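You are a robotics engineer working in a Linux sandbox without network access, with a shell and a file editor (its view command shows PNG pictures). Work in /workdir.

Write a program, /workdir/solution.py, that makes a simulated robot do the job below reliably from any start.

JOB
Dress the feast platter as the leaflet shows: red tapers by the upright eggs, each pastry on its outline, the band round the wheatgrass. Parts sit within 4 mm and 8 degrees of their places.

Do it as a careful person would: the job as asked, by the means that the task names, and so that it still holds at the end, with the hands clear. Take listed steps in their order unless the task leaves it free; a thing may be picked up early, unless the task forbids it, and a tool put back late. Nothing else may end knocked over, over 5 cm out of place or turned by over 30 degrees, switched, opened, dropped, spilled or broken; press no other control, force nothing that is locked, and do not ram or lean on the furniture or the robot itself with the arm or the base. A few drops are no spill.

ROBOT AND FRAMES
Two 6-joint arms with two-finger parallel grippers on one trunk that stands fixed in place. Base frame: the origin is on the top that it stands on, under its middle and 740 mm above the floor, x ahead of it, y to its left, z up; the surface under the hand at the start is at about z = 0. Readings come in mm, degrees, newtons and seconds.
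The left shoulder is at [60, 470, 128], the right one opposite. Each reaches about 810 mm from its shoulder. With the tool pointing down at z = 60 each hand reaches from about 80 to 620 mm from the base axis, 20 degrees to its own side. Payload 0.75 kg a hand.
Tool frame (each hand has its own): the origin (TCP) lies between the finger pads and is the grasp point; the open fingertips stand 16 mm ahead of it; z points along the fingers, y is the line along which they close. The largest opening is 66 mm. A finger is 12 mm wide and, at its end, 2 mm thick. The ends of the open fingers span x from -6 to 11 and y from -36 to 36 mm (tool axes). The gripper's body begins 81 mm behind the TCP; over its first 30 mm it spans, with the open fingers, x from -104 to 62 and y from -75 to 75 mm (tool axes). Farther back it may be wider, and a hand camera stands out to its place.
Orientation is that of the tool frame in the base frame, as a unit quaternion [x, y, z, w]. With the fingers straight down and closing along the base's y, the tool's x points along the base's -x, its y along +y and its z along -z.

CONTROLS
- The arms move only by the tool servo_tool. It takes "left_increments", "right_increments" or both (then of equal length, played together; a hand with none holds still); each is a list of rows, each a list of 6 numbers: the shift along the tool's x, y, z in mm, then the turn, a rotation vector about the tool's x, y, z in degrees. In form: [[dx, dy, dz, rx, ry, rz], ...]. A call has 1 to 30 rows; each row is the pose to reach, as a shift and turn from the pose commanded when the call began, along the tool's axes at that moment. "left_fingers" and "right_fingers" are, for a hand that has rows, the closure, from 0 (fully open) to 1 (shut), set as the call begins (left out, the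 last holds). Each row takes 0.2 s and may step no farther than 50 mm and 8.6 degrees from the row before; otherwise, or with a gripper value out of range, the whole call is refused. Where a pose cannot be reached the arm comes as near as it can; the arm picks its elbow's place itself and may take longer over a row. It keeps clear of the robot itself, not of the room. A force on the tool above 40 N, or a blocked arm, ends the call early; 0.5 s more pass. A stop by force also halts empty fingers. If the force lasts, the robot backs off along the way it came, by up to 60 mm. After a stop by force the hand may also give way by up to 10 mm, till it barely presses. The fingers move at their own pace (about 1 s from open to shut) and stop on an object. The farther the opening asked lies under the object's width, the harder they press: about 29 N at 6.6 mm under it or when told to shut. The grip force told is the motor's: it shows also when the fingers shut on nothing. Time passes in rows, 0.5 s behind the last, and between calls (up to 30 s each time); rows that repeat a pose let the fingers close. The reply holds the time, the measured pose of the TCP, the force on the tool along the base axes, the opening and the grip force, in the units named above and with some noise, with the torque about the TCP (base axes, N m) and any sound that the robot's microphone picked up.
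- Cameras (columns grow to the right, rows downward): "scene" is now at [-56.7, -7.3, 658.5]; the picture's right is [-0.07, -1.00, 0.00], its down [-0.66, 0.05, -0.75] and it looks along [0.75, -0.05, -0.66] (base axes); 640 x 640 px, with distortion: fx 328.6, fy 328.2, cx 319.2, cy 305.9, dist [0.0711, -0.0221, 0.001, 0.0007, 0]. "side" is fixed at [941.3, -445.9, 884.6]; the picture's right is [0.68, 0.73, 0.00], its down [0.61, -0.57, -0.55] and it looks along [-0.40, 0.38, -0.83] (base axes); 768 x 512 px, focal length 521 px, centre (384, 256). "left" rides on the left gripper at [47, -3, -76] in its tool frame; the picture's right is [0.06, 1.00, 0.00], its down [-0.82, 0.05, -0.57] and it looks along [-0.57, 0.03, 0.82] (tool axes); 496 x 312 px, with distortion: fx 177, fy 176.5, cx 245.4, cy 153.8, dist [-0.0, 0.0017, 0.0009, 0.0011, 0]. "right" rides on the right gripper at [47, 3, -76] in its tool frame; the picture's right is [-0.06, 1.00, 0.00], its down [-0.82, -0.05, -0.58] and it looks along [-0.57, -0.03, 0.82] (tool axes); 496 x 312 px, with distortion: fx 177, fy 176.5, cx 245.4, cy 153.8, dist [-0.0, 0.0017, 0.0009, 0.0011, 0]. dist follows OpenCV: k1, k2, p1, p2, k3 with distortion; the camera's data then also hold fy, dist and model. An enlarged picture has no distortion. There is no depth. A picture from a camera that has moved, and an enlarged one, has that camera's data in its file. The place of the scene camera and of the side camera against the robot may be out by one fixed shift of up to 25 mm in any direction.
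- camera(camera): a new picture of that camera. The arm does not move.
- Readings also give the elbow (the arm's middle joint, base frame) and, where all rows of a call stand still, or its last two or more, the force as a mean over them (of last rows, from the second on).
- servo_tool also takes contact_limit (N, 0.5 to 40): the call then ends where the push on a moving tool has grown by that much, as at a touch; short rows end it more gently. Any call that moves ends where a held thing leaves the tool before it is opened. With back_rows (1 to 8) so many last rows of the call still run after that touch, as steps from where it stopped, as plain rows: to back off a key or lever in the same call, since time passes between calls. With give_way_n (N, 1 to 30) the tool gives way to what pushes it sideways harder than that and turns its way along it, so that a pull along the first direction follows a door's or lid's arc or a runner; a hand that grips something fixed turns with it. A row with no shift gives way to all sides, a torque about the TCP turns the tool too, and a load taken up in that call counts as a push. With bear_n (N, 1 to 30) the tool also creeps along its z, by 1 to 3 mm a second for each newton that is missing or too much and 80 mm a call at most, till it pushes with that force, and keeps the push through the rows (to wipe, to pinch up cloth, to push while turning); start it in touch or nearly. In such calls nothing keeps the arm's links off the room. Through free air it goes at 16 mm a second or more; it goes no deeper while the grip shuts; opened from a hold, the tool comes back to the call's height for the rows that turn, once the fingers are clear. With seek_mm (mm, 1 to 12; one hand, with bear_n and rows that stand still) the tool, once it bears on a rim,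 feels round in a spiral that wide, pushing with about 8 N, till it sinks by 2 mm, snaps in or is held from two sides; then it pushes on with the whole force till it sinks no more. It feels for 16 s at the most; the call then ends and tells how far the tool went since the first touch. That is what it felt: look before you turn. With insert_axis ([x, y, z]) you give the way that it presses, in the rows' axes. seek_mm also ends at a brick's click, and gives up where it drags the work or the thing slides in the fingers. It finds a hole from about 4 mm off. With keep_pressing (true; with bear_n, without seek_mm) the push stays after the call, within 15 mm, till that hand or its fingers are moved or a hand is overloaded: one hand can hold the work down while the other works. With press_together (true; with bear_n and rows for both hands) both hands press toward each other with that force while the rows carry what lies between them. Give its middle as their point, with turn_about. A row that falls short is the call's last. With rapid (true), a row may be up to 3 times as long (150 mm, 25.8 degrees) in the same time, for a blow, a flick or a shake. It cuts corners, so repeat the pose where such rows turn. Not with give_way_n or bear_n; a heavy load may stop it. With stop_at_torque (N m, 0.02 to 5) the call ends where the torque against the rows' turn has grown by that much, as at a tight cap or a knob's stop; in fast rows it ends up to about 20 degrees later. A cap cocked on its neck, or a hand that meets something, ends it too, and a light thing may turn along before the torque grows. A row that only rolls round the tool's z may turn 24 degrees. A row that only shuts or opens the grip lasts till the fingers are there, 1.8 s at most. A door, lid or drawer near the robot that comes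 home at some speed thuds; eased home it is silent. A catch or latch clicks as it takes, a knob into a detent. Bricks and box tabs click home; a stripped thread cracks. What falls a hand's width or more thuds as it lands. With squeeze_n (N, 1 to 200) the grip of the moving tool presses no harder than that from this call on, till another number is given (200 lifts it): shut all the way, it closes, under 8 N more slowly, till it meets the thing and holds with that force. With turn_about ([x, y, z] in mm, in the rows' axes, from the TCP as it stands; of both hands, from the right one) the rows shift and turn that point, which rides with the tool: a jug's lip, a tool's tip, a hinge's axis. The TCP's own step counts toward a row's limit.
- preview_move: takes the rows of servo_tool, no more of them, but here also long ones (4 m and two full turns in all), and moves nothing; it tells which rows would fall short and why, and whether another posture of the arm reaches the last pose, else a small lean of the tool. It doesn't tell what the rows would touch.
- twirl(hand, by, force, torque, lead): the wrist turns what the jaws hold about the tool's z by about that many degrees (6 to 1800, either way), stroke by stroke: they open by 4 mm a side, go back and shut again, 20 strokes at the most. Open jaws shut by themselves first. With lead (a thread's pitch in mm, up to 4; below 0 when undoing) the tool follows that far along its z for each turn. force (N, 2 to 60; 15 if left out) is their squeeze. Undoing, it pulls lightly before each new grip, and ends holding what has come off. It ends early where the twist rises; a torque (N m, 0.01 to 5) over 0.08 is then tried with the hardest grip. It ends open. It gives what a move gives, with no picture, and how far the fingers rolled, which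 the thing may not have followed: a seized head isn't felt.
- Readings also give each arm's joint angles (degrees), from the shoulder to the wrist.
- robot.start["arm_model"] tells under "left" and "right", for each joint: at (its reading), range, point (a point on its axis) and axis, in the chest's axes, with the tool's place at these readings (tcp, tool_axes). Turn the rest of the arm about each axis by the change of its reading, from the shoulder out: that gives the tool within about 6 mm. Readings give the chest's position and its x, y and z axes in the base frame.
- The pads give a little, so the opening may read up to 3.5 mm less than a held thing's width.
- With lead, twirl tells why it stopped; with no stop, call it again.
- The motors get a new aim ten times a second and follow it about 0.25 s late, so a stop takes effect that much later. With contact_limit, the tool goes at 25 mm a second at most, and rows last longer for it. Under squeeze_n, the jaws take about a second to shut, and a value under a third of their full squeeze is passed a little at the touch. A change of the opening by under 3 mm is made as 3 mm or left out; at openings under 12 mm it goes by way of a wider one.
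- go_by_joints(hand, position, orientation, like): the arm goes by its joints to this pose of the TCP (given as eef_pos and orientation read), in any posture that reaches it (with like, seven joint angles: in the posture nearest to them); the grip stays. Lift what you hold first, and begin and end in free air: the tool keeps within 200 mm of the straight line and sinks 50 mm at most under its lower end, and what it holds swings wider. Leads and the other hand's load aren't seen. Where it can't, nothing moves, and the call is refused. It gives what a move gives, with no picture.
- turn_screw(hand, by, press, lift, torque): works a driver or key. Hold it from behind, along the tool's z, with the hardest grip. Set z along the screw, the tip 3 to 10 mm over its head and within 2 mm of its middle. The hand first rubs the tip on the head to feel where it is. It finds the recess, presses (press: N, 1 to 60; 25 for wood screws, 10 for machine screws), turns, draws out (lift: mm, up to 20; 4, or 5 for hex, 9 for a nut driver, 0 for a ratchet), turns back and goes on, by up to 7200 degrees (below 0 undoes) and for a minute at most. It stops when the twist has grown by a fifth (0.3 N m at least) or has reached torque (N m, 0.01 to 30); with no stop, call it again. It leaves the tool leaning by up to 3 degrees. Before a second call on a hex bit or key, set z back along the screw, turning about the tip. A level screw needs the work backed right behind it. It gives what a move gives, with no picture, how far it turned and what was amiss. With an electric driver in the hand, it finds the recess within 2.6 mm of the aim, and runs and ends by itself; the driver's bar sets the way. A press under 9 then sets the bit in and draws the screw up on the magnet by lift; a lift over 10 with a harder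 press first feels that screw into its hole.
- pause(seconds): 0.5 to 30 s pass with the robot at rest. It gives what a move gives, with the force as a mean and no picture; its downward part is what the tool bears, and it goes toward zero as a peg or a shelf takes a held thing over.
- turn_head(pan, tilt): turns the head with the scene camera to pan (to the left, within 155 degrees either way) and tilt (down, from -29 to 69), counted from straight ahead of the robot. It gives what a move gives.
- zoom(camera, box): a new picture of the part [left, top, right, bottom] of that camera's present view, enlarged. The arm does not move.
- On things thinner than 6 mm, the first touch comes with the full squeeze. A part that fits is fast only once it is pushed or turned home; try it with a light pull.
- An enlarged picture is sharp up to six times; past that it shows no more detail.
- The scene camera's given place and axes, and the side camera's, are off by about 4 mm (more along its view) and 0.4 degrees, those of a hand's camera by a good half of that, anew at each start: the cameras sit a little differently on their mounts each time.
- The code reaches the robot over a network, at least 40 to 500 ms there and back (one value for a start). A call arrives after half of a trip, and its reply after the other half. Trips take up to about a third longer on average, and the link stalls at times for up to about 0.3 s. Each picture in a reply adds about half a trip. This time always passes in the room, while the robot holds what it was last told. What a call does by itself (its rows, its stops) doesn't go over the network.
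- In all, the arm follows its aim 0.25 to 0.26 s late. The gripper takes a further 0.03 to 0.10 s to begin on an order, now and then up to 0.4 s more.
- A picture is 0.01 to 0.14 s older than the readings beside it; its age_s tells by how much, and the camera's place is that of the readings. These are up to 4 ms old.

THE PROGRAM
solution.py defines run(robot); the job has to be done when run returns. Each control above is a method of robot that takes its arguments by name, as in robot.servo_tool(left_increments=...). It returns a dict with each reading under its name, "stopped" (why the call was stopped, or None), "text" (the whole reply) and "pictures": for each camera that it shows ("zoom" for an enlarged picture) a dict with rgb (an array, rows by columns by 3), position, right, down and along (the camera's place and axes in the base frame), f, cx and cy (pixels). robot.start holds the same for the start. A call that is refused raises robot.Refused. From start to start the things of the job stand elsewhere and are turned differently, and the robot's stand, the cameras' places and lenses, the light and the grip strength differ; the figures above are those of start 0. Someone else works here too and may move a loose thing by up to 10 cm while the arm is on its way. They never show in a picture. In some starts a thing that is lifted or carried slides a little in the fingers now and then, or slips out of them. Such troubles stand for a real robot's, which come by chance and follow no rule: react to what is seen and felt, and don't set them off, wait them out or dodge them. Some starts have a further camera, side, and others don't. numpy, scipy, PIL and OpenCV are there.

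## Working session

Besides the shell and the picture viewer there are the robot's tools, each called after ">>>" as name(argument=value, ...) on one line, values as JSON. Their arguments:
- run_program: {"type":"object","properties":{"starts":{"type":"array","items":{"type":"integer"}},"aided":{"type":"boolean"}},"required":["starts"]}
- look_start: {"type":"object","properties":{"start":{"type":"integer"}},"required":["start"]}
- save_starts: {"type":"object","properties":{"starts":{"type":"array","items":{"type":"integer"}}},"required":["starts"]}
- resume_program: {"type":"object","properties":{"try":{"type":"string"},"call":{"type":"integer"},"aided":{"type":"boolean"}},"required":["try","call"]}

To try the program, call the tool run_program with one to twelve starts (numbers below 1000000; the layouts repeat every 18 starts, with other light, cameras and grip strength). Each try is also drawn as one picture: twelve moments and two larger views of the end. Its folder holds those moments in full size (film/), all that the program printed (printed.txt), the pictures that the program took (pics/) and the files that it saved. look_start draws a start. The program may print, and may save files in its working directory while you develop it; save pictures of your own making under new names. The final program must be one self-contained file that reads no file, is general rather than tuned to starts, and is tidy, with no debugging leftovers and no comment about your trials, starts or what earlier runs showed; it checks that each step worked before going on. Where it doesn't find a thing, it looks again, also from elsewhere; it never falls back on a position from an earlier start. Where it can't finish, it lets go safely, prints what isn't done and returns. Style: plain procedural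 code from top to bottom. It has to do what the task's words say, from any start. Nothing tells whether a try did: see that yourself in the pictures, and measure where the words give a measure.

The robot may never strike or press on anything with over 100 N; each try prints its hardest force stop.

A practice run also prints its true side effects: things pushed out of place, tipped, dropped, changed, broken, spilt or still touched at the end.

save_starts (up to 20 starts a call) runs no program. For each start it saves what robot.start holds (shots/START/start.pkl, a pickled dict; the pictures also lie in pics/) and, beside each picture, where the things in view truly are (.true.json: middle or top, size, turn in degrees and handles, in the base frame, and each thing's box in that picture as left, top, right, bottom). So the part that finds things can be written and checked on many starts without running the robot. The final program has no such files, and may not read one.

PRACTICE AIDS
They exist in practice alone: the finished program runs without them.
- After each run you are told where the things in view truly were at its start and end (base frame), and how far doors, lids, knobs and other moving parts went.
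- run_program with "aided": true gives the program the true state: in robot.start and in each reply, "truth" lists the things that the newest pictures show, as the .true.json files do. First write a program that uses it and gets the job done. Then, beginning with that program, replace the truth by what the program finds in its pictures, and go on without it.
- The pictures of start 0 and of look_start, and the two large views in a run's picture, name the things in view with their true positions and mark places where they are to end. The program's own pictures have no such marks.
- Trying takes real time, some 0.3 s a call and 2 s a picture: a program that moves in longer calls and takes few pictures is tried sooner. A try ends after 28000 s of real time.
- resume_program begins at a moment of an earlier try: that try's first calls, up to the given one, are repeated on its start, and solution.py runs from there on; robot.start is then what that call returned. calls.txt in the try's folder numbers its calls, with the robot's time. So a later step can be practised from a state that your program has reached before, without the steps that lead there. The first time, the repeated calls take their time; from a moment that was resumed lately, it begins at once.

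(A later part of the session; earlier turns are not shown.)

```bash
cd /workdir && cat src/p4_move.py src/p6_plan.py
```

```text
# ---------------------------------------------------------------- keeping clear

def faces(corners):
    return np.unique(ConvexHull(corners).equations.round(3), axis=0)


PAD = np.array([3.0, 0, 12])
FINGER = np.vstack([box(xs, ys, [z]) for z, xs, ys in (
    (16, (-2, 9), (0, 2.5)), (-20, (-15, 17), (3.3, 18.5)), (-50, (-27, 29), (6, 27.5)), (-81, (-24, 24), (6, 29)))])
BODY = [box((-38, 32), (-75, 75), (-104, -80)), box((-114, -38), (-23, 23), (-141, -91)),
        box((32, 62), (-14, 14), (-94, -71)), box((-42, 26), (-30, 30), (-225, -104))]
FINGER_FACES, BODY_FACES = faces(FINGER), [faces(part) for part in BODY]
FOREARM_FACES = faces(box((-42, 42), (-42, 42), (-35, 335)))
FINGER_EDGES = np.vstack([FINGER[:4] + (FINGER[4:8] - FINGER[:4]) * t for t in np.linspace(0, 1, 7)] + [FINGER[8:]])


def distance_to(points, planes):
    """Distance from a convex body, below nought inside it."""
    return np.max(points @ planes[:, :3].T + planes[:, 3], -1)


def gripper_bodies(pose, gap):
    return ([FINGER_FACES @ inv(pose @ np.diag([1, side, 1, 1]) @ shift(y=gap / 2)) for side in (1, -1)]
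            + [planes @ inv(pose) for planes in BODY_FACES])


def arm_bodies(camera):
    """Faces of the parts of the arms that may be in this camera's way."""
    if camera != "scene":
        return gripper_bodies(tool(camera), ARM[camera]["gap"])[:2]
    bodies = []
    for hand in HANDS:
        elbow = ARM[hand]["base"] @ links(hand, ARM[hand]["q"] + ARM[hand]["offsets"])[2]
        bodies += gripper_bodies(tool(hand), ARM[hand]["gap"]) + [FOREARM_FACES @ inv(elbow)]
    return bodies


def near(balls, points, reach):
    low, high = points.min(0) - reach, points.max(0) + reach
    return balls[np.all((balls[:, :3] + balls[:, 3:] > low) & (balls[:, :3] - balls[:, 3:] < high), 1)]


def hand_room(pose, opening, balls):
    """Least distance from the gripper to the balls, and its least height above the ground."""
    local = (balls[:, :3] - pose[:3, 3]) @ pose[:3, :3]
    close = (np.abs(local[:, 1]) < 100 + balls[:, 3]) & (np.abs(local[:, 0] + 25) < 115 + balls[:, 3])
    local, radius = local[close], balls[close, 3]
    low = local[:, 2] > -105 - radius
    folded = np.c_[local[low, 0], np.abs(local[low, 1]) - opening / 2, local[low, 2]]
    room = np.min(distance_to(folded, FINGER_FACES) - radius[low], initial=25)
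    high = local[:, 2] < -45 + radius
    for planes in BODY_FACES:
        room = np.min(distance_to(local[high], planes) - radius[high] - 2, initial=room)
    edge = FINGER_EDGES + [0, opening / 2, 0]
    points = apply(pose, np.vstack([edge, edge * [1, -1, 1], *BODY]))
    return room, np.min(points[:, 2] - ground(points, 3))


def arm_room(hand, q, balls):
    """Least distance from the upper arm, elbow and forearm to the balls."""
    parts = [ARM[hand]["base"] @ link for link in links(hand, q + ARM[hand]["offsets"])]
    spine = np.vstack([apply(parts[1], [[0, 0, z] for z in (180, 240, 300)]),
                       apply(parts[2], [[0, 0, z] for z in range(0, 301, 30)])])
    balls = near(balls, spine, 70)
    return np.min(norm(spine[:, None] - balls[:, :3], axis=-1) - balls[:, 3] - 45, initial=25)


def load_room(pose, load, balls):
    """Least distance from a carried thing, given as balls in the tool frame, to the balls and the ground."""
    centres = apply(pose, load[:, :3])
    balls = near(balls, centres, 25 + load[:, 3].max())
    gaps = norm(centres[:, None] - balls[:, :3], axis=-1) - balls[:, 3] - load[:, 3:]
    return min(np.min(gaps, initial=25), np.min(centres[:, 2] - load[:, 3] - ground(centres, 8)))


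def room_at(hand, q, opening, balls, load=None):
    pose = tool_at(hand, q)
    room = min(*hand_room(pose, opening, balls), arm_room(hand, q, balls) + 6)
    return room if load is None else min(room, load_room(pose, load, balls))


def within_reach(hand, pose):
    """The pose, drawn towards the shoulder as far as needed to keep the elbow bent."""
    for _ in range(60):
        q = joints_for(hand, pose)
        if min(q[2], q[2] + ARM[hand]["offsets"][2]) > JOINT_LOW[2] - 2:
            break
        wrist = pose[:3, 3] - HAND_LENGTH * pose[:3, 2] - SHOULDER[hand]
        pose = frame(-2 * unit(wrist * [1, 1, 0])) @ pose
    return pose


def lifted(hand, pose, height):
    return within_reach(hand, shift(z=max(0.0, height - pose[2, 3])) @ pose)


def swing(hand, start, end, height, pace, bow):
    """Postures of an eased move by the joints, the tool kept at or above the height and bowed to one side."""
    a, b = joints_for(hand, start), joints_for(hand, end)
    steps = tool_at(hand, a + (b - a) * np.linspace(0, 1, 9)[:, None])
    steps = np.array([to_row(inv(p) @ q) for p, q in zip(steps, steps[1:])])
    count = 1 + int(11 * max(norm(steps[:, :3], axis=1).max() / pace, norm(steps[:, 3:], axis=1).max() / 7.5)
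                    + 2 * abs(bow) / pace)
    shares, aside = np.arange(1, count + 1) / count, bow * unit(np.cross([0, 0, 1], end[:3, 3] - start[:3, 3]))
    path = []
    for share in shares - 0.06 * np.sin(2 * np.pi * shares):
        plain = a + (b - a) * share
        bowed = frame(aside * np.sin(np.pi * share ** 1.5)) @ tool_at(hand, plain)
        raised = joints_for(hand, lifted(hand, bowed, height))
        path.append(allowed(raised if np.abs(raised - plain).max() < 40 else plain))
    return path


def route(hand, goal, opening, balls, load):
    """Up, across and down to the goal, no higher than needed; nothing where no way is clear.

    A load goes round things rather than over them.
    """
    start, (pace, worth_of_room) = tool(hand), (40, 12) if load is None else (30, 4)
    ends = min(room_at(hand, q, opening, balls, load) for q in (ARM[hand]["q"], joints_for(hand, goal)))
    ways = itertools.product(np.arange(min(start[2, 3], goal[2, 3]), 330, 12 if load is None else 8), (12, 7),
                             [0] if load is None else (0, -35, 35, -70, 70, -105, 105))
    for height, needed, bow in sorted(ways, key=lambda way: way[0] - worth_of_room * way[1] + abs(way[2]) / 6):
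        above, over = lifted(hand, start, height), lifted(hand, goal, height)
        rise = line(hand, start, above, 20) if height > start[2, 3] + 1 else []
        across = swing(hand, above, over, height, pace, bow)
        sink = line(hand, over, goal, 15) if height > goal[2, 3] + 1 else []
        corners = [ARM[hand]["q"], *rise][-1:] + across
        finer = [(a + b) / 2 for a, b in zip(corners, across)] + across
        if (np.abs(np.diff(corners, axis=0)).max() < (16 if bow else 90)
                and all(room_at(hand, q, opening, balls, load) > needed for q in finer)
                and all(room_at(hand, q, opening, balls, load) > min(ends - 2, 4) for q in rise + sink)):
            return rise + rise[-1:] + across + across[-1:] * bool(sink) + sink
    return None


def travel(robot, hand, goal, opening=None, must=True):
    """Take the hand, with what it holds, to the goal by a clear way."""
    arm = ARM[hand]
    options = {} if opening is None else {hand + "_fingers": closure(opening)}
    for _ in range(3):
        held = arm["held"]
        load = None if held is None else placed_balls(held["kind"], held["in_hand"])
        path = route(hand, goal, max(arm["gap"], opening or 0), obstacles(), load)
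        if path is None:
            break
        stopped = drive(robot, {hand: path}, **options)
        if not stopped:
            return True
        if held is not None and ("held thing" in stopped or not holding(hand)):
            raise Trouble(f"the {held['kind']} slipped out")
        anchor(robot, hand)
    if must:
        raise Trouble(f"the {hand} hand found no clear way")
    return False


# ---------------------------------------------------------------- choosing grips

def grip(point, yaw=0.0, pitch=0.0, roll=0.0):
    """A tool pose in a thing's own frame, with the pads about the point."""
    return frame(point) @ turn("z", yaw) @ turn("x", roll) @ turn("y", 180 + pitch) @ frame(-PAD)


def low_grips(place, yaws, tips, roll=0, cost=0.0, opening=44):
    """Grips on a flat thing, with their costs, that keep the fingertips so high above its base."""
    grips = []
    for yaw, pitch, roll in itertools.product(yaws, range(-60, 61, 5), range(-roll, roll + 1, 5)):
        dip = np.abs([np.cos(np.radians(pitch)), *np.sin(np.radians([pitch, roll]))]) @ [4, 6, opening / 2]
        grips.append((grip((*place, tips + dip), yaw, pitch, roll), cost + (roll / 9) ** 2))
    return grips


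def skewed_grips(skews, tips, roll):
    """Grips on a shekerbura that are not square to its straight side."""
    return [one for skew in skews
            for one in low_grips((2.8 - skew ** 2 / 310, skew * abs(skew) / 515), (skew - 90, skew + 90), tips, roll,
                                 2 + (skew / 22) ** 2, 44 + abs(skew) / 4)]


def lifting(grips):
    """Those skewed grips that do not press the shekerbura down and out of the fingers."""
    return [(pose, cost) for pose, cost in grips if pose[0, 2] > -0.14]


def handling(grips, symmetry, squeeze=3, rise=35, heights=(23, 9, 1.5)):
    """Grips with their costs, the turns that leave the thing looking the same, and the squeeze in newtons.

    The empty hand comes and goes at the rise over the grip. The heights over its place are those at which
    the thing is carried, lined up and let go; they are low, so that a slip does little harm.
    """
    return dict(grips=np.array([pose for pose, _ in grips]), costs=np.array([cost for _, cost in grips], float),
                spins=turn("z", np.arange(0, 360, symmetry)), squeeze=squeeze, rise=rise, carry=heights[0],
                stops=heights[1:])


TAPER_HANDLING = handling([(grip((0, 0, z), 0, pitch), z / 60 - 0.7) for z in (42, 56, 70)
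                           for pitch in range(-100, 101, 10)], 15, 9, 58, (58, 22, 4))
HANDLING = {
    "pot": handling([(grip((0, 0, 24), 0, pitch), 0) for pitch in range(-100, 101, 5)], 15, 9, 88, (28, 12, 3.5)),
    "band": handling(low_grips((0, 0), [0], 3.8)[2:-2], 15, 3, 80, (80, 69, 2.5)),
    "red taper": TAPER_HANDLING,
    "yellow taper": TAPER_HANDLING,
    "egg": handling([(grip((0, 0, 25.5), 0, pitch, roll), abs(roll) / 40) for roll in (0, -25, 25, -50, 50)
                     for pitch in range(-160, 161, 20 if roll else 5)], 15, 7, 45, (27, 16, 3)),
    "pakhlava": handling(low_grips((0, 0), (-31, 31), 4.2, 20) + low_grips((0, 0), (-31, 31), 8.5, 10, 1)
                         + low_grips((0, 0), (-45, 45), 4.2, 15, 3), 180),
    "shekerbura": handling(low_grips((2.8, 0), (-90, 90), 4, 20) + low_grips((2.8, 0), (-90, 90), 8.5, 0, 1)
                           + lifting(skewed_grips((-30, -15, 15, 30), 4, 10)), 360),
    "upturned shekerbura": handling(low_grips((0, 0), (-90, 90), 11, 10), 360, heights=(23, 2)),
    **dict.fromkeys(list(FALLEN)[:2], handling(low_grips((0, 0), (0, 180), 23.5, 5), 360, heights=(23, 2))),
}
TWISTS = {"pakhlava": handling(low_grips((0, 0), (-59, -45, -31, 31, 45, 59), 4, 20, 0, 54)
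                               + low_grips((0, 0), (-59, -45, -31, 31, 45, 59), 11, 5, 1, 54), 180),
          "shekerbura": handling(skewed_grips((-45, -30, 30, 45), 4, 15)
                                 + skewed_grips((-45, -30, 30, 45), 11, 5), 360)}


def awkwardness(hand, kind, tools, floor):
    """A cost for each tool pose, from its lean and from how near the joints come to their limits."""
    lean = angle_between(tools[..., :3, 2], [0, 0, -1])
    half = KINDS[kind]["width"] / 2
    corners = np.vstack([box((-2, 9), (-half, half), [16]), *BODY[:3]])
    possible = lean < (76 if kind in FALLEN else 63)
    possible[possible] = (tools[possible][:, 2, :3] @ corners.T).min(1) + tools[possible][:, 2, 3] > floor - 3
    q = np.array([joints_for(hand, shift(z=z) @ tools[possible]) for z in (0, HANDLING[kind]["rise"])])
    margin = joint_margin(hand, q).min(0)
    strain = (lean[possible] / 35) ** 2 + 1.5 * ramp(margin, 10, 0) ** 2 + ramp(q[0, :, 2], 55, 26) ** 2
    cost = np.full(lean.shape, np.inf)
    cost[possible] = np.where(margin > 0, strain, np.inf)
    return cost


def crowding(hand, kind, pose, tool_pose, balls, slack=0.0):
    """A cost for how tight it is round the fingers and how much they hide, and the opening that suits best."""
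    own = placed_balls(kind, pose) - [0, 0, 0, slack]
    close = np.vstack([near(balls, apply(tool_pose, [PAD, [0, 0, -140]]), 135), own])
    swept = np.vstack([close - [0, 0, z, 0] for z in (0, 9, 20, 35)])
    cost, best = np.inf, 66.0
    for opening in np.unique(np.minimum(KINDS[kind]["width"] + np.array([8, 13, 19, 30]), 66)):
        room, height = hand_room(tool_pose, opening, swept)
        if room > 0.5 and height + 2 * slack > 0.5:
            tightness = 5 * ramp(room, 6, 0.5) ** 2 + 4 * ramp(height + slack, 4, 0.5) ** 2
            cost, best = min((cost, best), (tightness, opening))
    if arm_room(hand, joints_for(hand, tool_pose), balls) < 3:
        return np.inf, best
    covered = behind(WORLD["scene"][:3, 3], own[:, :3], gripper_bodies(tool_pose, KINDS[kind]["width"]))
    return cost + (3 if kind == "pot" else 0.8) * covered.mean() ** 2, best


def best_grip(hand, kind, poses, balls, way):
    """The cost, pose and opening of the best of these grips on a thing that goes through these poses."""
    holds = way["spins"] @ way["grips"][:, None]
    cost = np.max([awkwardness(hand, kind, pose @ holds, ground(pose[:3, 3], -20)) for pose in poses], 0)
    cost, holds, best = (cost + way["costs"][:, None]).ravel(), holds.reshape(-1, 4, 4), (np.inf, None, None)
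    for k in np.argsort(cost)[:80]:
        if cost[k] + 0.3 < best[0]:
            penalties, openings = zip(*[crowding(hand, kind, pose, pose @ holds[k], balls) for pose in poses])
            best = min(best, (cost[k] + max(penalties), holds[k], openings[0]), key=lambda one: one[0])
    return best


def ease(hand, kind, pose, balls):
    return best_grip(hand, kind, [pose], balls, HANDLING[kind])[0]


def free_spots(hand, kind, balls):
    """Resting poses on clear flat ground in easy reach, where a thing can be put down and taken anew."""
    x, y = np.meshgrid(np.arange(255, WORLD["edge"] - 100, 15), SIDE[hand] * np.arange(-505, -170, 15))
    spots = np.c_[x.ravel(), y.ravel(), np.zeros(x.size)]
    under = ground(spots[:, None] + circle(KINDS[kind]["radius"] + 8, 0, 16))
    spots = spots[(np.ptp(under, axis=1) == 0) & (under[:, 0] != FLOOR)]
    room = np.array([np.min(norm(balls[:, :2] - spot[:2], axis=1) - balls[:, 3]) for spot in spots])
    room -= KINDS[kind]["radius"]
    poses = []
    for distance in (400, 520):
        score = np.minimum(room, 45) - 0.2 * np.abs(norm((spots - SHOULDER[hand])[:, :2], axis=1) - distance)
        score -= 10 * (spots[:, 0] < 380) + 99 * (room <= 0)
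        if room[np.argmax(score)] > 0:
            poses += [resting(kind, frame(spots[np.argmax(score)] - middle_of(kind, way) * [1, 1, 0]) @ way)
                      for way in attitudes(kind, kind != "band")]
    return poses


def tumbling_poses(kind, spots):
    """Poses over the spots from which a fallen pastry drops onto its base."""
    poses = [pose for spot in spots for pose in spun(kind, spot, KINDS[kind]["tumbles"], spot[:3, :3], "x")]
    return [shift(z=gap - height_over_ground(kind, pose)) @ pose for pose in poses
            for gap in (0, 8)[:len(KINDS[kind]["tumbles"])]]


def whim(shape):
    """Random costs that grow while nothing works, so that other ways get tried."""
    return np.random.default_rng(int(10 * WORLD["doubt"])).random(shape) * max(0, WORLD["doubt"] - 1)


def plan_move(hand, thing, goals):
    """The first move of the easiest way to one of the goals, by way of up to two free spots.

    Gives the tool's pose and opening for taking the thing, unless it is held, and for putting it down.
    """
    kind, held, balls = thing["kind"], ARM[hand]["held"] is thing, obstacles(thing)
    grips, extra = HANDLING[kind]["grips"], HANDLING[kind]["costs"]
    if held:
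        grips, extra = np.concatenate([grips, [inv(thing["in_hand"])]]), np.r_[extra, 0]
    poses = [thing["pose"], *goals, *free_spots(hand, kind, balls)]
    holds = HANDLING[kind]["spins"] @ grips[:, None]
    cost = np.array([awkwardness(hand, kind, pose @ holds, ground(pose[:3, 3], -20)) for pose in poses])
    for k in range(1 + held * len(goals)):
        cost[k] += np.abs(joints_for(hand, poses[k] @ holds) - ARM[hand]["q"]).max(-1) / 200
    cost += whim(cost.shape[:2] + (1,))
    openings = {}
    if held:
        cost[0] = np.inf
        cost[0, -1, 0], openings[0, len(grips) - 1, 0] = 0, None
    arrived = np.where([0 < k <= len(goals) for k in range(len(poses))], 0, np.inf)
    least, detour = cost.min(2), 5 if held else 3
    for _ in range(1500):
        to_go = [arrived]
        for _ in range(2):
            onward = np.min(least + to_go[-1][:, None], 0) + extra
            to_go.append(np.r_[np.inf, np.minimum(arrived, np.min(least + onward, 1) + detour)[1:]])
        chain, state = [], 0
        while arrived[state] > 0:
            total = least[state] + extra + least + to_go.pop()[:, None]
            after, g = np.unravel_index(np.argmin(total), total.shape)
            if total[after, g] == np.inf:
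                return None
            chain += [(s, g, np.argmin(cost[s, g])) for s in (state, after)]
            state = after
        unchecked = [step for step in chain if step not in openings]
        if not unchecked:
            start, end = (poses[s] @ holds[g, m] for s, g, m in chain[:2])
            return dict(take=start, opening=openings[chain[0]], put=end, release=openings[chain[1]],
                        goal=poses[chain[1][0]])
        for s, g, m in unchecked:
            penalty, openings[s, g, m] = crowding(hand, kind, poses[s], poses[s] @ holds[g, m], balls,
                                                  1.5 * (held and g == len(grips) - 1))
            cost[s, g, m] += penalty
            least[s, g] = cost[s, g].min()
    return None


def jammed(kind, pose, balls):
    """How many mm a thing at this pose reaches into the side of a board or into another thing."""
    points = apply(pose, KINDS[kind]["body"])
    in_board = sum(np.any(points[:, 2] < ground(points, -inward) - 3) for inward in range(20))
    return max(in_board, sunk_in(kind, pose, balls).max())


def plan_twist(hand, thing):
    """A way to turn a pastry that cannot be lifted as it lies, if there is one; it turns less than the hand does."""
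    kind, pose, balls = thing["kind"], thing["pose"], obstacles(thing)
    way, best = TWISTS.get(kind.replace("upturned ", "")), (np.inf, None)
    if way is None:
        return None
    level = frame(middle_of(kind, pose)) @ turn("z", heading(pose[:3, 0])) @ frame(-KINDS[kind]["middle"])
    way = dict(way, grips=inv(pose) @ level @ way["grips"], costs=way["costs"] + whim(len(way["costs"])))
    for angle, ahead in itertools.product((-55, 55, -35, 35), (-12, 0)):
        poses = [shift(ahead * share) @ spun(kind, pose, [angle * share])[0] for share in (0, 0.65, 1)]
        jam = max(jammed(kind, one, balls) for one in poses) - jammed(kind, pose, balls)
        if jam > 16:
            continue
        cost, hold, opening = best_grip(hand, kind, poses, balls, way)
        after = shift(*poses[1][:2, 3], float(ground(poses[1][:3, 3]))) @ turn("z", heading(poses[1][:3, 0]))
        cost += jam / 2 + min(ease(hand, kind, after, balls), 12) - abs(angle) / 30
        if cost < best[0]:
            best = (cost, dict(take=pose @ hold, path=[one @ hold for one in poses], opening=opening))
    return best[1]


# ---------------------------------------------------------------- the leaflet's design

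STEPS = (("pot",), ("band",), ("red taper", "yellow taper"), ("egg",), ("pakhlava",), ("shekerbura",))
PATIENCE = 8
SLOTS = {kind: [turn("z", angle) @ shift(radius, 0, height) for angle in angles] for kind, radius, height, angles in (
    ("pot", 0, 0, [0]), ("band", 0, SEATS["band", "pot"][0], [0]), ("red taper", 65, 0, range(60, 360, 120)),
    ("yellow taper", 65, 0, range(0, 360, 120)), ("egg", 122, SEATS["egg", "ring"][0], range(60, 360, 120)),
    ("pakhlava", 122, 0, range(30, 360, 60)), ("shekerbura", 122, 0, range(0, 360, 120)))}


def twin(kind, goal, pose):
    """Of the poses that look the same as the goal, the one nearest to the pose."""
    between = (inv(goal) @ pose)[:2, :2]
    yaw = np.degrees(np.arctan2(between[1, 0] - between[0, 1], between[0, 0] + between[1, 1]))
    return goal @ turn("z", yaw - (wrap(yaw, 360 / len(HANDLING[kind]["spins"])) if kind in PASTRIES else 0))


def misplacement(kind, pose, goal):
    """How many mm and degrees a thing is from the goal."""
    goal = twin(kind, goal, pose)
    return norm(middle_of(kind, pose) - middle_of(kind, goal)), norm(to_row(inv(goal) @ pose)[3:])


def fills(thing, slot):
    """Whether the thing is in the slot; a pastry is judged more strictly until it has once been seen to be."""
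    distance, angle = misplacement(thing["kind"], thing["pose"], WORLD["platter"] @ slot)
    return distance < (4 if thing["kind"] not in PASTRIES else 3.3 if thing.get("seated") else 2.7) and angle < 6


def in_place(thing):
    return any(fills(thing, slot) for slot in SLOTS.get(thing["kind"], ()))


def open_slots(kinds):
    return [(kind, slot) for kind in kinds for slot in SLOTS.get(kind, ())
            if not any(thing["kind"] == kind and fills(thing, slot) for thing in WORLD["things"])]


def next_step():
    """The kinds of the first step that is neither done nor given up."""
    return next((kinds for kinds in STEPS if open_slots(kinds) and kinds not in WORLD["abandoned"]), ())
```

```bash
cd /workdir && cat src/p7_act.py src/p5_calib.py
```

```text
# ---------------------------------------------------------------- taking and putting down

def holding(hand):
    return ARM[hand]["gap"] > KINDS[ARM[hand]["held"]["kind"]]["width"] - 8


def glide(robot, goals, pace=10, free=True):
    """Move one or both hands in a straight line."""
    stopped = drive(robot, {hand: line(hand, tool(hand), goal, pace) for hand, goal in goals.items()}, free)
    if stopped:
        raise Trouble(f"a move was stopped: {stopped}")


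def planned(hand, thing, slots):
    """The next move with the thing: towards one of the slots or, with none given, to a free spot."""
    kind, spots = thing["kind"], free_spots(hand, thing["kind"], obstacles(thing))
    goals = [WORLD["platter"] @ slot for slot in slots] or spots
    move = plan_move(hand, thing, tumbling_poses(kind, goals) if kind in FALLEN else goals)
    if move is None and ARM[hand]["held"] is thing:
        move = plan_move(hand, thing, [shift(z=5) @ spot for spot in spots])
    elif move is None:
        move = plan_twist(hand, thing)
    if move is None:
        raise Trouble(f"no way was found to move the {kind}")
    return move


def check_held(robot, hand, measure=True):
    """Whether the thing is held as it was; trouble where it is gone."""
    if not holding(hand):
        raise Trouble(f"the {ARM[hand]['held']['kind']} is not in the hand")
    return not has_slid(robot, hand, measure)


def descend(robot, hand, pose, rise):
    """Bring the empty hand down to the pose from that far above it."""
    for height, tolerance in ((max(22, rise - 55), 1.5), (0, 1.0)):
        glide(robot, {hand: shift(z=height) @ pose})
        if norm(settle(robot, hand, shift(z=height) @ pose, PAD, tolerance, 1.3 * tolerance)) > 4.5:
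            raise Trouble(f"the {hand} hand did not get to its place")


def twist(robot, hand, thing, move):
    """Turn a pastry without lifting it; the next look tells how it lies then."""
    descend(robot, hand, move["take"], 35)
    forget(thing)
    fingers(robot, {hand: 0}, 3, rows=8)
    steps = zip(move["path"], move["path"][1:])
    drive(robot, {hand: [q for start, end in steps for q in line(hand, start, end, 4, 4)]}, free=False)
    fingers(robot, {hand: move["opening"]}, rows=7)
    glide(robot, {hand: within_reach(hand, shift(z=35) @ tool(hand))}, free=False)
    anchor(robot, hand)


def take(robot, hand, thing, move):
    """Grip the thing from above it and lift it."""
    kind, way = thing["kind"], HANDLING[thing["kind"]]
    descend(robot, hand, move["take"], way["rise"])
    fingers(robot, {hand: 0}, way["squeeze"], rows=8)
    off_centre = apply(inv(tool(hand)) @ move["take"], PAD)[1]
    thing["in_hand"], ARM[hand]["held"] = shift(y=-off_centre) @ inv(tool(hand)) @ thing["pose"], thing
    if not holding(hand):
        raise Trouble(f"the fingers missed the {kind}")
    glide(robot, {hand: shift(z=way["carry"]) @ move["take"]}, 8)
    check_held(robot, hand)


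def lower(robot, hand, goal, height, expected):
    """Bring the held thing to a height over the goal; returns whether it got there unmoved in the fingers."""
    thing = ARM[hand]["held"]
    sideways, tries = (1.3, 6) if height > 5 else (2.0, 3)
    target = shift(z=height) @ twin(thing["kind"], goal, thing["pose"]) @ inv(thing["in_hand"])
    change = to_row(inv(shift(z=height) @ expected) @ target)
    if norm(change[:3]) > 9 or norm(change[3:]) > 9 or joint_margin(hand, joints_for(hand, target)) < -4:
        return False
    glide(robot, {hand: target}, 7)
    off = settle(robot, hand, target, thing["in_hand"][:3, 3], 0.6 * sideways, 1.6, tries)
    return check_held(robot, hand, False) and norm(off[:2]) < sideways and -3 < off[2] < (4.5 if height < 5 else 3)


def put(robot, hand, slots):
    """Put the held thing in one of the slots, or on a free spot from where it can be taken better."""
    thing = ARM[hand]["held"]
    way = HANDLING[thing["kind"]]
    for _ in range(4):
        move, before = planned(hand, thing, slots), WORLD["platter"]
        travel(robot, hand, shift(z=way["carry"]) @ move["put"])
        find_platter(robot)
        goal = WORLD["platter"] @ inv(before) @ move["goal"] if on_platter(move["goal"]) else move["goal"]
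        check_held(robot, hand)
        if all(lower(robot, hand, goal, height, move["put"]) for height in way["stops"]):
            break
    else:
        raise Trouble(f"the {thing['kind']} could not be lined up")
    fingers(robot, {hand: max(move["release"], ARM[hand]["gap"] + 6)})
    thing["pose"], ARM[hand]["held"] = resting(thing["kind"], thing["pose"]), None
    if thing["kind"] in FALLEN:
        forget(thing)
        glide(robot, {hand: within_reach(hand, tool(hand) @ shift(z=-35))}, 5)
    glide(robot, {hand: within_reach(hand, shift(z=way["rise"]) @ tool(hand))})


# ---------------------------------------------------------------- turning the platter

RIM_OPENING, RIM_BACK = 16, shift(z=-28)
RIM_WAYS = list(itertools.product(range(0, 360, 8), (0, 7, 14), (-90, 90)))
RIM_GRIPS = np.array([turn("z", angle) @ shift(165.3, 0, 8) @ turn("y", lean) @ grip((0, 0, 0), yaw)
                      for angle, lean, yaw in RIM_WAYS])


def rim_holds(hand, poses):
    """Where this hand can pinch the rim and follow it through the platter's poses: cost, bearing and grip."""
    things = [thing for thing in scenery() if thing["kind"] != "platter"]
    scenes = [np.vstack([placed_balls(thing["kind"], pose @ inv(poses[0]) @ thing["pose"] if on_platter(thing["pose"])
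                                      else thing["pose"]) for thing in things]) for pose in poses]
    tools = poses[:, None] @ RIM_GRIPS
    q = joints_for(hand, tools)
    margin = np.minimum(joint_margin(hand, q), joint_margin(hand, joints_for(hand, tools @ RIM_BACK)))
    holds, whims = [], whim(len(RIM_GRIPS)) / 2
    for k in np.nonzero((margin.min(0) > 1) & (np.abs(np.diff(q, axis=0)).max((0, 2)) < 40))[0]:
        room, height = np.min([hand_room(pose, RIM_OPENING, balls) for pose, balls in zip(tools[:, k], scenes)], 0)
        if room > 4 and height > 2 and min(arm_room(hand, *step) for step in zip(q[:, k], scenes)) > 8:
            cost = ramp(room, 12, 4) + ramp(margin[:, k].min(), 10, 0) + RIM_WAYS[k][1] / 20 + whims[k]
            holds.append((cost, RIM_WAYS[k][0], RIM_GRIPS[k]))
    return holds


def turned(angle, shares):
    """The platter's poses as it is turned and, where the way is free, eased back towards its own spot."""
    way = WORLD["home"][:3, 3] - WORLD["platter"][:3, 3]
    way *= min(1, 30 / max(norm(way), 1))
    for thing in WORLD["things"]:
        balls = placed_balls(thing["kind"], thing["pose"])
        if not on_platter(thing["pose"]) and np.min(
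                norm((balls[:, :3] - WORLD["platter"][:3, 3] - way)[:, :2], axis=1) - balls[:, 3]) < 172:
            way *= 0
    return frame(np.outer(shares, way)) @ WORLD["platter"] @ turn("z", angle * shares)


def plan_stroke(angle):
    """The first of as few equal strokes as will turn the platter by the angle, and each hand's grip for it."""
    for count in range(1 + int(abs(angle) // 95), 12):
        poses = turned(angle / count, np.linspace(0, 1, 9))
        pairs = [(left[0] + right[0] + ramp((right[1] - left[1]) % 360, 140, 95), left[2], right[2])
                 for left, right in itertools.product(*[rim_holds(hand, poses) for hand in HANDS])
                 if 95 < (right[1] - left[1]) % 360 < 220]
        if pairs:
            return angle / count, dict(zip(HANDS, min(pairs, key=lambda pair: pair[0])[1:]))
    raise Trouble("the platter's rim cannot be held")


def stroke(robot, angle, grips):
    """Pinch the rim with both hands, turn the platter about its middle and let go."""
    before = WORLD["platter"]
    for hand in HANDS if angle > 0 else HANDS[::-1]:
        travel(robot, hand, before @ grips[hand] @ RIM_BACK, RIM_OPENING)
    find_platter(robot)
    start = WORLD["platter"]
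    if norm(to_row(inv(before) @ start)) > 4:
        return 0.0
    glide(robot, {hand: start @ grips[hand] for hand in HANDS}, 7)
    if max(norm(settle(robot, hand, start @ grips[hand], PAD, 1.2, 1.5)) for hand in HANDS) > 5:
        raise Trouble("a hand did not get to the platter's rim")
    fingers(robot, dict.fromkeys(HANDS, 0), 15)
    if not all(3 < ARM[hand]["gap"] < 11 for hand in HANDS):
        raise Trouble("a hand missed the platter's rim")
    shares = np.linspace(0, 1, 5 + int(abs(angle) / 3))[1:]
    poses = turned(angle, shares - 0.12 * np.sin(2 * np.pi * shares))
    stopped = drive(robot, {hand: list(joints_for(hand, poses @ grips[hand])) for hand in HANDS}, free=False)
    now, then = (np.array([apply(hold(hand), PAD) for hand in HANDS]) for hold in (tool, grips.get))
    pose = turn("z", heading(now[1] - now[0]) - heading(then[1] - then[0]))
    move_platter(shift(*(now.mean(0) - apply(pose, then.mean(0)))[:2], FLOOR) @ pose)
    fingers(robot, dict.fromkeys(HANDS, RIM_OPENING))
    glide(robot, {hand: tool(hand) @ RIM_BACK for hand in HANDS}, free=not stopped)
    for hand in HANDS if stopped else ():
        anchor(robot, hand)
    find_platter(robot)
    gained = wrap(heading(WORLD["platter"][:3, 0]) - heading(start[:3, 0]))
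    if stopped and gained / angle < 0.3:
        raise Trouble(f"turning the platter was stopped: {stopped}")
    return gained


def turn_platter(robot, angle):
    for _ in range(7):
        if abs(angle) < 6:
            return
        angle -= stroke(robot, *plan_stroke(angle))
    raise Trouble("the platter did not turn")


# ---------------------------------------------------------------- the job

EASY = 2.6


def slot_costs(hand, slots, angle):
    """How awkward each slot would be with the platter turned by the angle."""
    now = WORLD["platter"]
    move_platter(now @ turn("z", angle))
    balls = obstacles(*[thing for thing in WORLD["things"] if on_platter(thing["pose"]) and not in_place(thing)])
    costs = np.array([ease(hand, kind, WORLD["platter"] @ slot, balls) for kind, slot in slots])
    move_platter(now)
    return costs


def best_turn(hand, slots):
    """The turn that brings the most slots within easy reach for the fewest strokes."""
    def gain(angle):
        costs = slot_costs(hand, slots, angle)
        handy = costs[costs < EASY]
        return np.sum(EASY + 2 - handy) / (1 + abs(angle) / 120) - min(costs.min(), 99) / 100
    return max((angle for angle in range(-170, 181, 10) if abs(angle) > 15), key=gain)


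def clear_platter(robot, thing):
    """Take a thing that lies astray on the platter to its place or off the platter, turning it within reach."""
    kind, hand = thing["kind"], KINDS[thing["kind"]]["hand"]
    lying = [(kind, inv(WORLD["platter"]) @ thing["pose"])]
    if not bring_round(robot, hand, lying, 3):
        slots = open_slots([kind] if kind in next_step() else [])
        handy = [slot for (_, slot), cost in zip(slots, slot_costs(hand, slots, 0)) if cost < EASY]
        transfer(robot, hand, thing, handy)


def bring_round(robot, hand, slots, allowance=0):
    """Turn the platter if none of the slots is handy and one can be made so; returns whether it was turned."""
    now = slot_costs(hand, slots, 0).min()
    angle = best_turn(hand, slots) if now > EASY + allowance else 0
    if angle and slot_costs(hand, slots, angle).min() < now - 0.5:
        turn_platter(robot, angle)
        return True
    return False


def transfer(robot, hand, thing, slots):
    """Look at the thing from close by and, unless it proves to be in place, make the next move with it."""
    above = shift(z=HANDLING[thing["kind"]]["rise"])
    move = planned(hand, thing, slots)
    travel(robot, hand, above @ move["take"], move["opening"])
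    inspect(robot, hand, thing)
    if in_place(thing):
        return
    move, thing["seated"] = planned(hand, thing, slots), False
    travel(robot, hand, above @ move["take"], move["opening"])
    if "put" in move:
        take(robot, hand, thing, move)
        put(robot, hand, slots)
    else:
        twist(robot, hand, thing, move)


def choices_of(kinds):
    """The things that could fill an open slot, each with either hand, easiest first."""
    things = [thing for thing in WORLD["things"] if sort_of(thing["kind"]) in kinds and not in_place(thing)]
    choices = [(min(ease(hand, thing["kind"], thing["pose"], obstacles(thing)), 12) + 3 * thing.get("tries", 0)
                + 20 * (hand != KINDS[kinds[0]]["hand"]) + 30 * (thing["pose"][1, 3] * SIDE[hand] > 120)
                + 4 * (thing["kind"] in FALLEN), hand, thing)
               for thing in things if open_slots([sort_of(thing["kind"])]) for hand in HANDS]
    return [choice[1:] for choice in sorted(choices, key=lambda choice: choice[0])]


def advance(robot, kinds):
    """Put one more thing of these kinds in its place, or turn the platter so that one can be."""
    astray = [thing for thing in WORLD["things"] if on_platter(thing["pose"]) and not in_place(thing)]
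    if astray and WORLD["doubt"] < 4:
        clear_platter(robot, astray[0])
        return
    wanted = open_slots(kinds)[0][0]
    if not choices_of(kinds) and WORLD["doubt"] > 1.5:
        WORLD["mirages"] = [mirage for mirage in WORLD["mirages"] if sort_of(mirage[0]) != wanted]
        look_around(robot, wanted)
    choices = choices_of(kinds)
    if not choices:
        raise Trouble(f"the {wanted} was not found")
    hand, thing = choices[0]
    tries = thing.get("tries", 0)
    things = [other for its_hand, other in choices if its_hand == hand and other.get("tries", 0) <= tries]
    slots = [] if thing["kind"] in FALLEN else open_slots({other["kind"] for other in things})
    if slots:
        if bring_round(robot, hand, slots):
            return
        costs = slot_costs(hand, slots, 0)
        kind = slots[np.argmin(costs)][0]
        thing = next(other for other in things if other["kind"] == kind)
        slots = [slot for (its, slot), cost in zip(slots, costs) if its == kind and cost <= max(EASY, costs.min())]
    thing["tries"] = thing.get("tries", 0) + 1
    if thing["tries"] > 3:
        distrust(thing)
    transfer(robot, hand, thing, slots)
    thing["tries"] = 0


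def park(robot):
    for hand in HANDS:
        if norm(tool(hand)[:3, 3] - PARK[hand][:3, 3]) > 40:
            travel(robot, hand, PARK[hand])


def attempt(robot, action, *arguments):
    """Do something that may fail; returns whether it worked."""
    try:
        action(robot, *arguments)
        return True
    except (Trouble, robot.Refused) as trouble:
        print(f"Trouble: {trouble}")
        return False


def drop_low(robot, hand):
    """Let the held thing go from as low as it can be brought just here."""
    thing = ARM[hand]["held"]
    load, balls, pose = placed_balls(thing["kind"], thing["in_hand"]), obstacles(), tool(hand)
    while room_at(hand, joints_for(hand, shift(z=-2) @ pose), ARM[hand]["gap"], balls, load) > 1 and pose[2, 3] > 0:
        pose = shift(z=-2) @ pose
    glide(robot, {hand: pose})


def withdraw(robot, hand):
    """Open the hand, take it straight up from whatever may lie under it, and park it."""
    if norm(tool(hand)[:3, 3] - PARK[hand][:3, 3]) > 40:
        fingers(robot, {hand: min(66, ARM[hand]["gap"] + 10)})
        for height in (140, 230):
            glide(robot, {hand: lifted(hand, tool(hand), height)})
            if travel(robot, hand, PARK[hand], must=height > 140):
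                break
    anchor(robot, hand)


def let_go(robot):
    """After trouble: set down what is held, open the hands and take them away."""
    for hand in HANDS:
        if ARM[hand]["held"] is not None:
            fingers(robot, {hand: 0})
            if holding(hand):
                attempt(robot, put, hand, [])
        if ARM[hand]["held"] is not None:
            if holding(hand):
                attempt(robot, drop_low, hand)
            forget(ARM[hand]["held"])
            ARM[hand]["held"] = None
        attempt(robot, withdraw, hand)


def prepare(robot):
    park(robot)
    for hand in HANDS:
        anchor(robot, hand)
    if "home" not in WORLD:
        level_world(robot)
        WORLD["home"] = WORLD["platter"]
    find_furniture(robot)
    for hand in HANDS:
        survey(robot, True)
        calibrate(robot, hand)


def off_home():
    return wrap(heading(WORLD["home"][:3, 0]) - heading(WORLD["platter"][:3, 0]))


def work(robot):
    """Look how things stand and do what comes next."""
    park(robot)
    if WORLD["doubt"] > 0:
        attempt(robot, find_furniture)
    survey(robot, WORLD["doubt"] >= 1)
    WORLD["step"] = next_step()
    if WORLD["step"]:
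        advance(robot, WORLD["step"])
    elif abs(off_home()) > 6:
        turn_platter(robot, off_home())
    else:
        WORLD["finished"] = True


def run(robot):
    take_stock(robot)
    if not any(attempt(robot, prepare) for _ in range(3)):
        let_go(robot)
        print("Not done: nothing was put on the platter.")
        return
    fewest = len(open_slots(LOOSE))
    for _ in range(90):
        worked = attempt(robot, work)
        if not worked:
            let_go(robot)
        WORLD["doubt"] = 0 if len(open_slots(LOOSE)) < fewest else WORLD["doubt"] + (0.3 if worked else 1)
        fewest = min(fewest, len(open_slots(LOOSE)))
        if WORLD["finished"] or (WORLD["doubt"] > PATIENCE and not WORLD["step"]):
            break
        if WORLD["doubt"] > PATIENCE:
            WORLD.update(abandoned=WORLD["abandoned"] + [WORLD["step"]], doubt=0)
    attempt(robot, park)
    undone = [f"{len(open_slots([kind]))} x {kind} not in place" for kind in LOOSE if open_slots([kind])]
    undone += ["the platter is not turned back"] * int(abs(off_home()) > 10)
    print("Not done: " + "; ".join(undone) + "." if undone else "The platter is dressed.")


# ---------------------------------------------------------------- calibrating the arms

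PARK = {hand: pointing_down([260, -520 * SIDE[hand], 260]) for hand in HANDS}
VIEWPOINTS = np.array([[-14, 28, 48, -29, 95, -64], [-7, -4, 110, 9, 34, -118], [-8, 22, 84, -39, 30, -70],
                       [-18, 39, 51, 38, 101, -30], [-35, 2, 114, 60, 53, -11], [-6, 22, 72, 10, 98, 16],
                       [-2, 22, 85, 46, 33, 74], [-13, 49, 36, 48, 80, 134], [-43, 11, 89, 41, 72, 156]], float)
ARM_DOUBT = np.r_[[3] * 6, 15, 15, 3, 0.6, 0.6, 0.6, 1.5, 1.5, 5, 0.25, 0.25, 0.25]


def take_stock(robot):
    for store in (ARM, LENS, WORLD):
        store.clear()
    for camera in ("scene",) + HANDS:
        LENS[camera] = dict(robot.start["pictures"][camera], gain=np.ones(3, np.float32))
    WORLD.update(scene=given_pose(LENS["scene"]), platter=shift(510, 0, FLOOR), things=[], boards=[], fixed=[],
                 mirages=[], abandoned=[], doubt=0, step=(), finished=False)
    for hand in HANDS:
        ARM[hand] = dict(sent=reading_pose(robot.start, hand), held=None, lag=np.c_[np.zeros(6), -SAG, FRICTION],
                         lag_spread=np.tile(np.diag([0.1, 0.2, 0.1]) ** 2, (6, 1, 1)),
                         given_mount=inv(reading_pose(robot.start, hand)) @ given_pose(LENS[hand]))
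        set_errors(hand, np.zeros(18))
    note(robot.start)


def set_errors(hand, errors):
    ARM[hand].update(offsets=errors[:6], mount=ARM[hand]["given_mount"] @ from_row(errors[12:]),
                     base=frame(SHOULDER[hand]) @ from_row(errors[6:12]) @ frame(-SHOULDER[hand]))


def fit_arm(hand, sightings):
    """Fit joint offsets, base and camera mount to the platter poses seen; returns each sighting's misfit."""
    errors, trust = np.zeros(18), np.ones(len(sightings))

    def misfit(change):
        set_errors(hand, errors + change)
        return np.concatenate([root @ to_row(inv(seen) @ inv(tool_at(hand, q) @ ARM[hand]["mount"]) @ WORLD["platter"])
                               for q, seen, root in sightings])

    for turn_of_fit in range(7):
        error, slope = jacobian(misfit, 18)
        sizes = norm(error.reshape(-1, 6), axis=1)
        if turn_of_fit > 2:
            trust = 1 / (1 + (sizes / 4) ** 2)
        weight = np.repeat(trust, 6)
        errors = errors - np.linalg.solve(slope.T @ (slope * weight[:, None]) + np.diag(ARM_DOUBT ** -2.0),
                                          slope.T @ (weight * error) + errors / ARM_DOUBT ** 2)
    set_errors(hand, errors)
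    return sizes


def sight_platter(robot, hand, first):
    """The platter's pose in the hand camera, or nothing where too little of it shows."""
    platter = WORLD["platter"]
    view = look(robot, hand, around(platter[:3, 3], 220 if first else 175))
    yaw = heading(platter[:3, 0])
    guesses = [platter, search_platter(view, platter[:3, 3], 75, yaw + np.arange(-12, 13, 2))]
    if first:
        balance(view, guesses)
    seen, information, count = best_fit(view, guesses)
    if count < 120:
        return []
    spread = 9 * inv(information) + np.diag([0.15] * 3 + [0.04] * 3) ** 2
    return [(view["q"], inv(view["pose"]) @ seen, np.linalg.cholesky(inv(spread)).T)]


def calibrate(robot, hand):
    """Look at the platter from many postures to learn where this hand truly is."""
    for _ in range(3):
        sightings, before = [], WORLD["platter"]
        facing = SIDE[hand] * heading(before[:3, 3] - SHOULDER[hand])
        for viewpoint in VIEWPOINTS:
            q = viewpoint + [min(facing, 52), 0, 0, 0, 0, 0] - ARM[hand]["offsets"]
            if travel(robot, hand, tool_at(hand, q), must=False):
                sightings += sight_platter(robot, hand, not sightings)
            if sightings:
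                sizes = fit_arm(hand, sightings)
        travel(robot, hand, PARK[hand])
        find_platter(robot)
        if sightings and np.sum(sizes < 10) >= 5 and norm(to_row(inv(before) @ WORLD["platter"])) < 1.5:
            return
    raise Trouble(f"the {hand} arm could not be calibrated")
```

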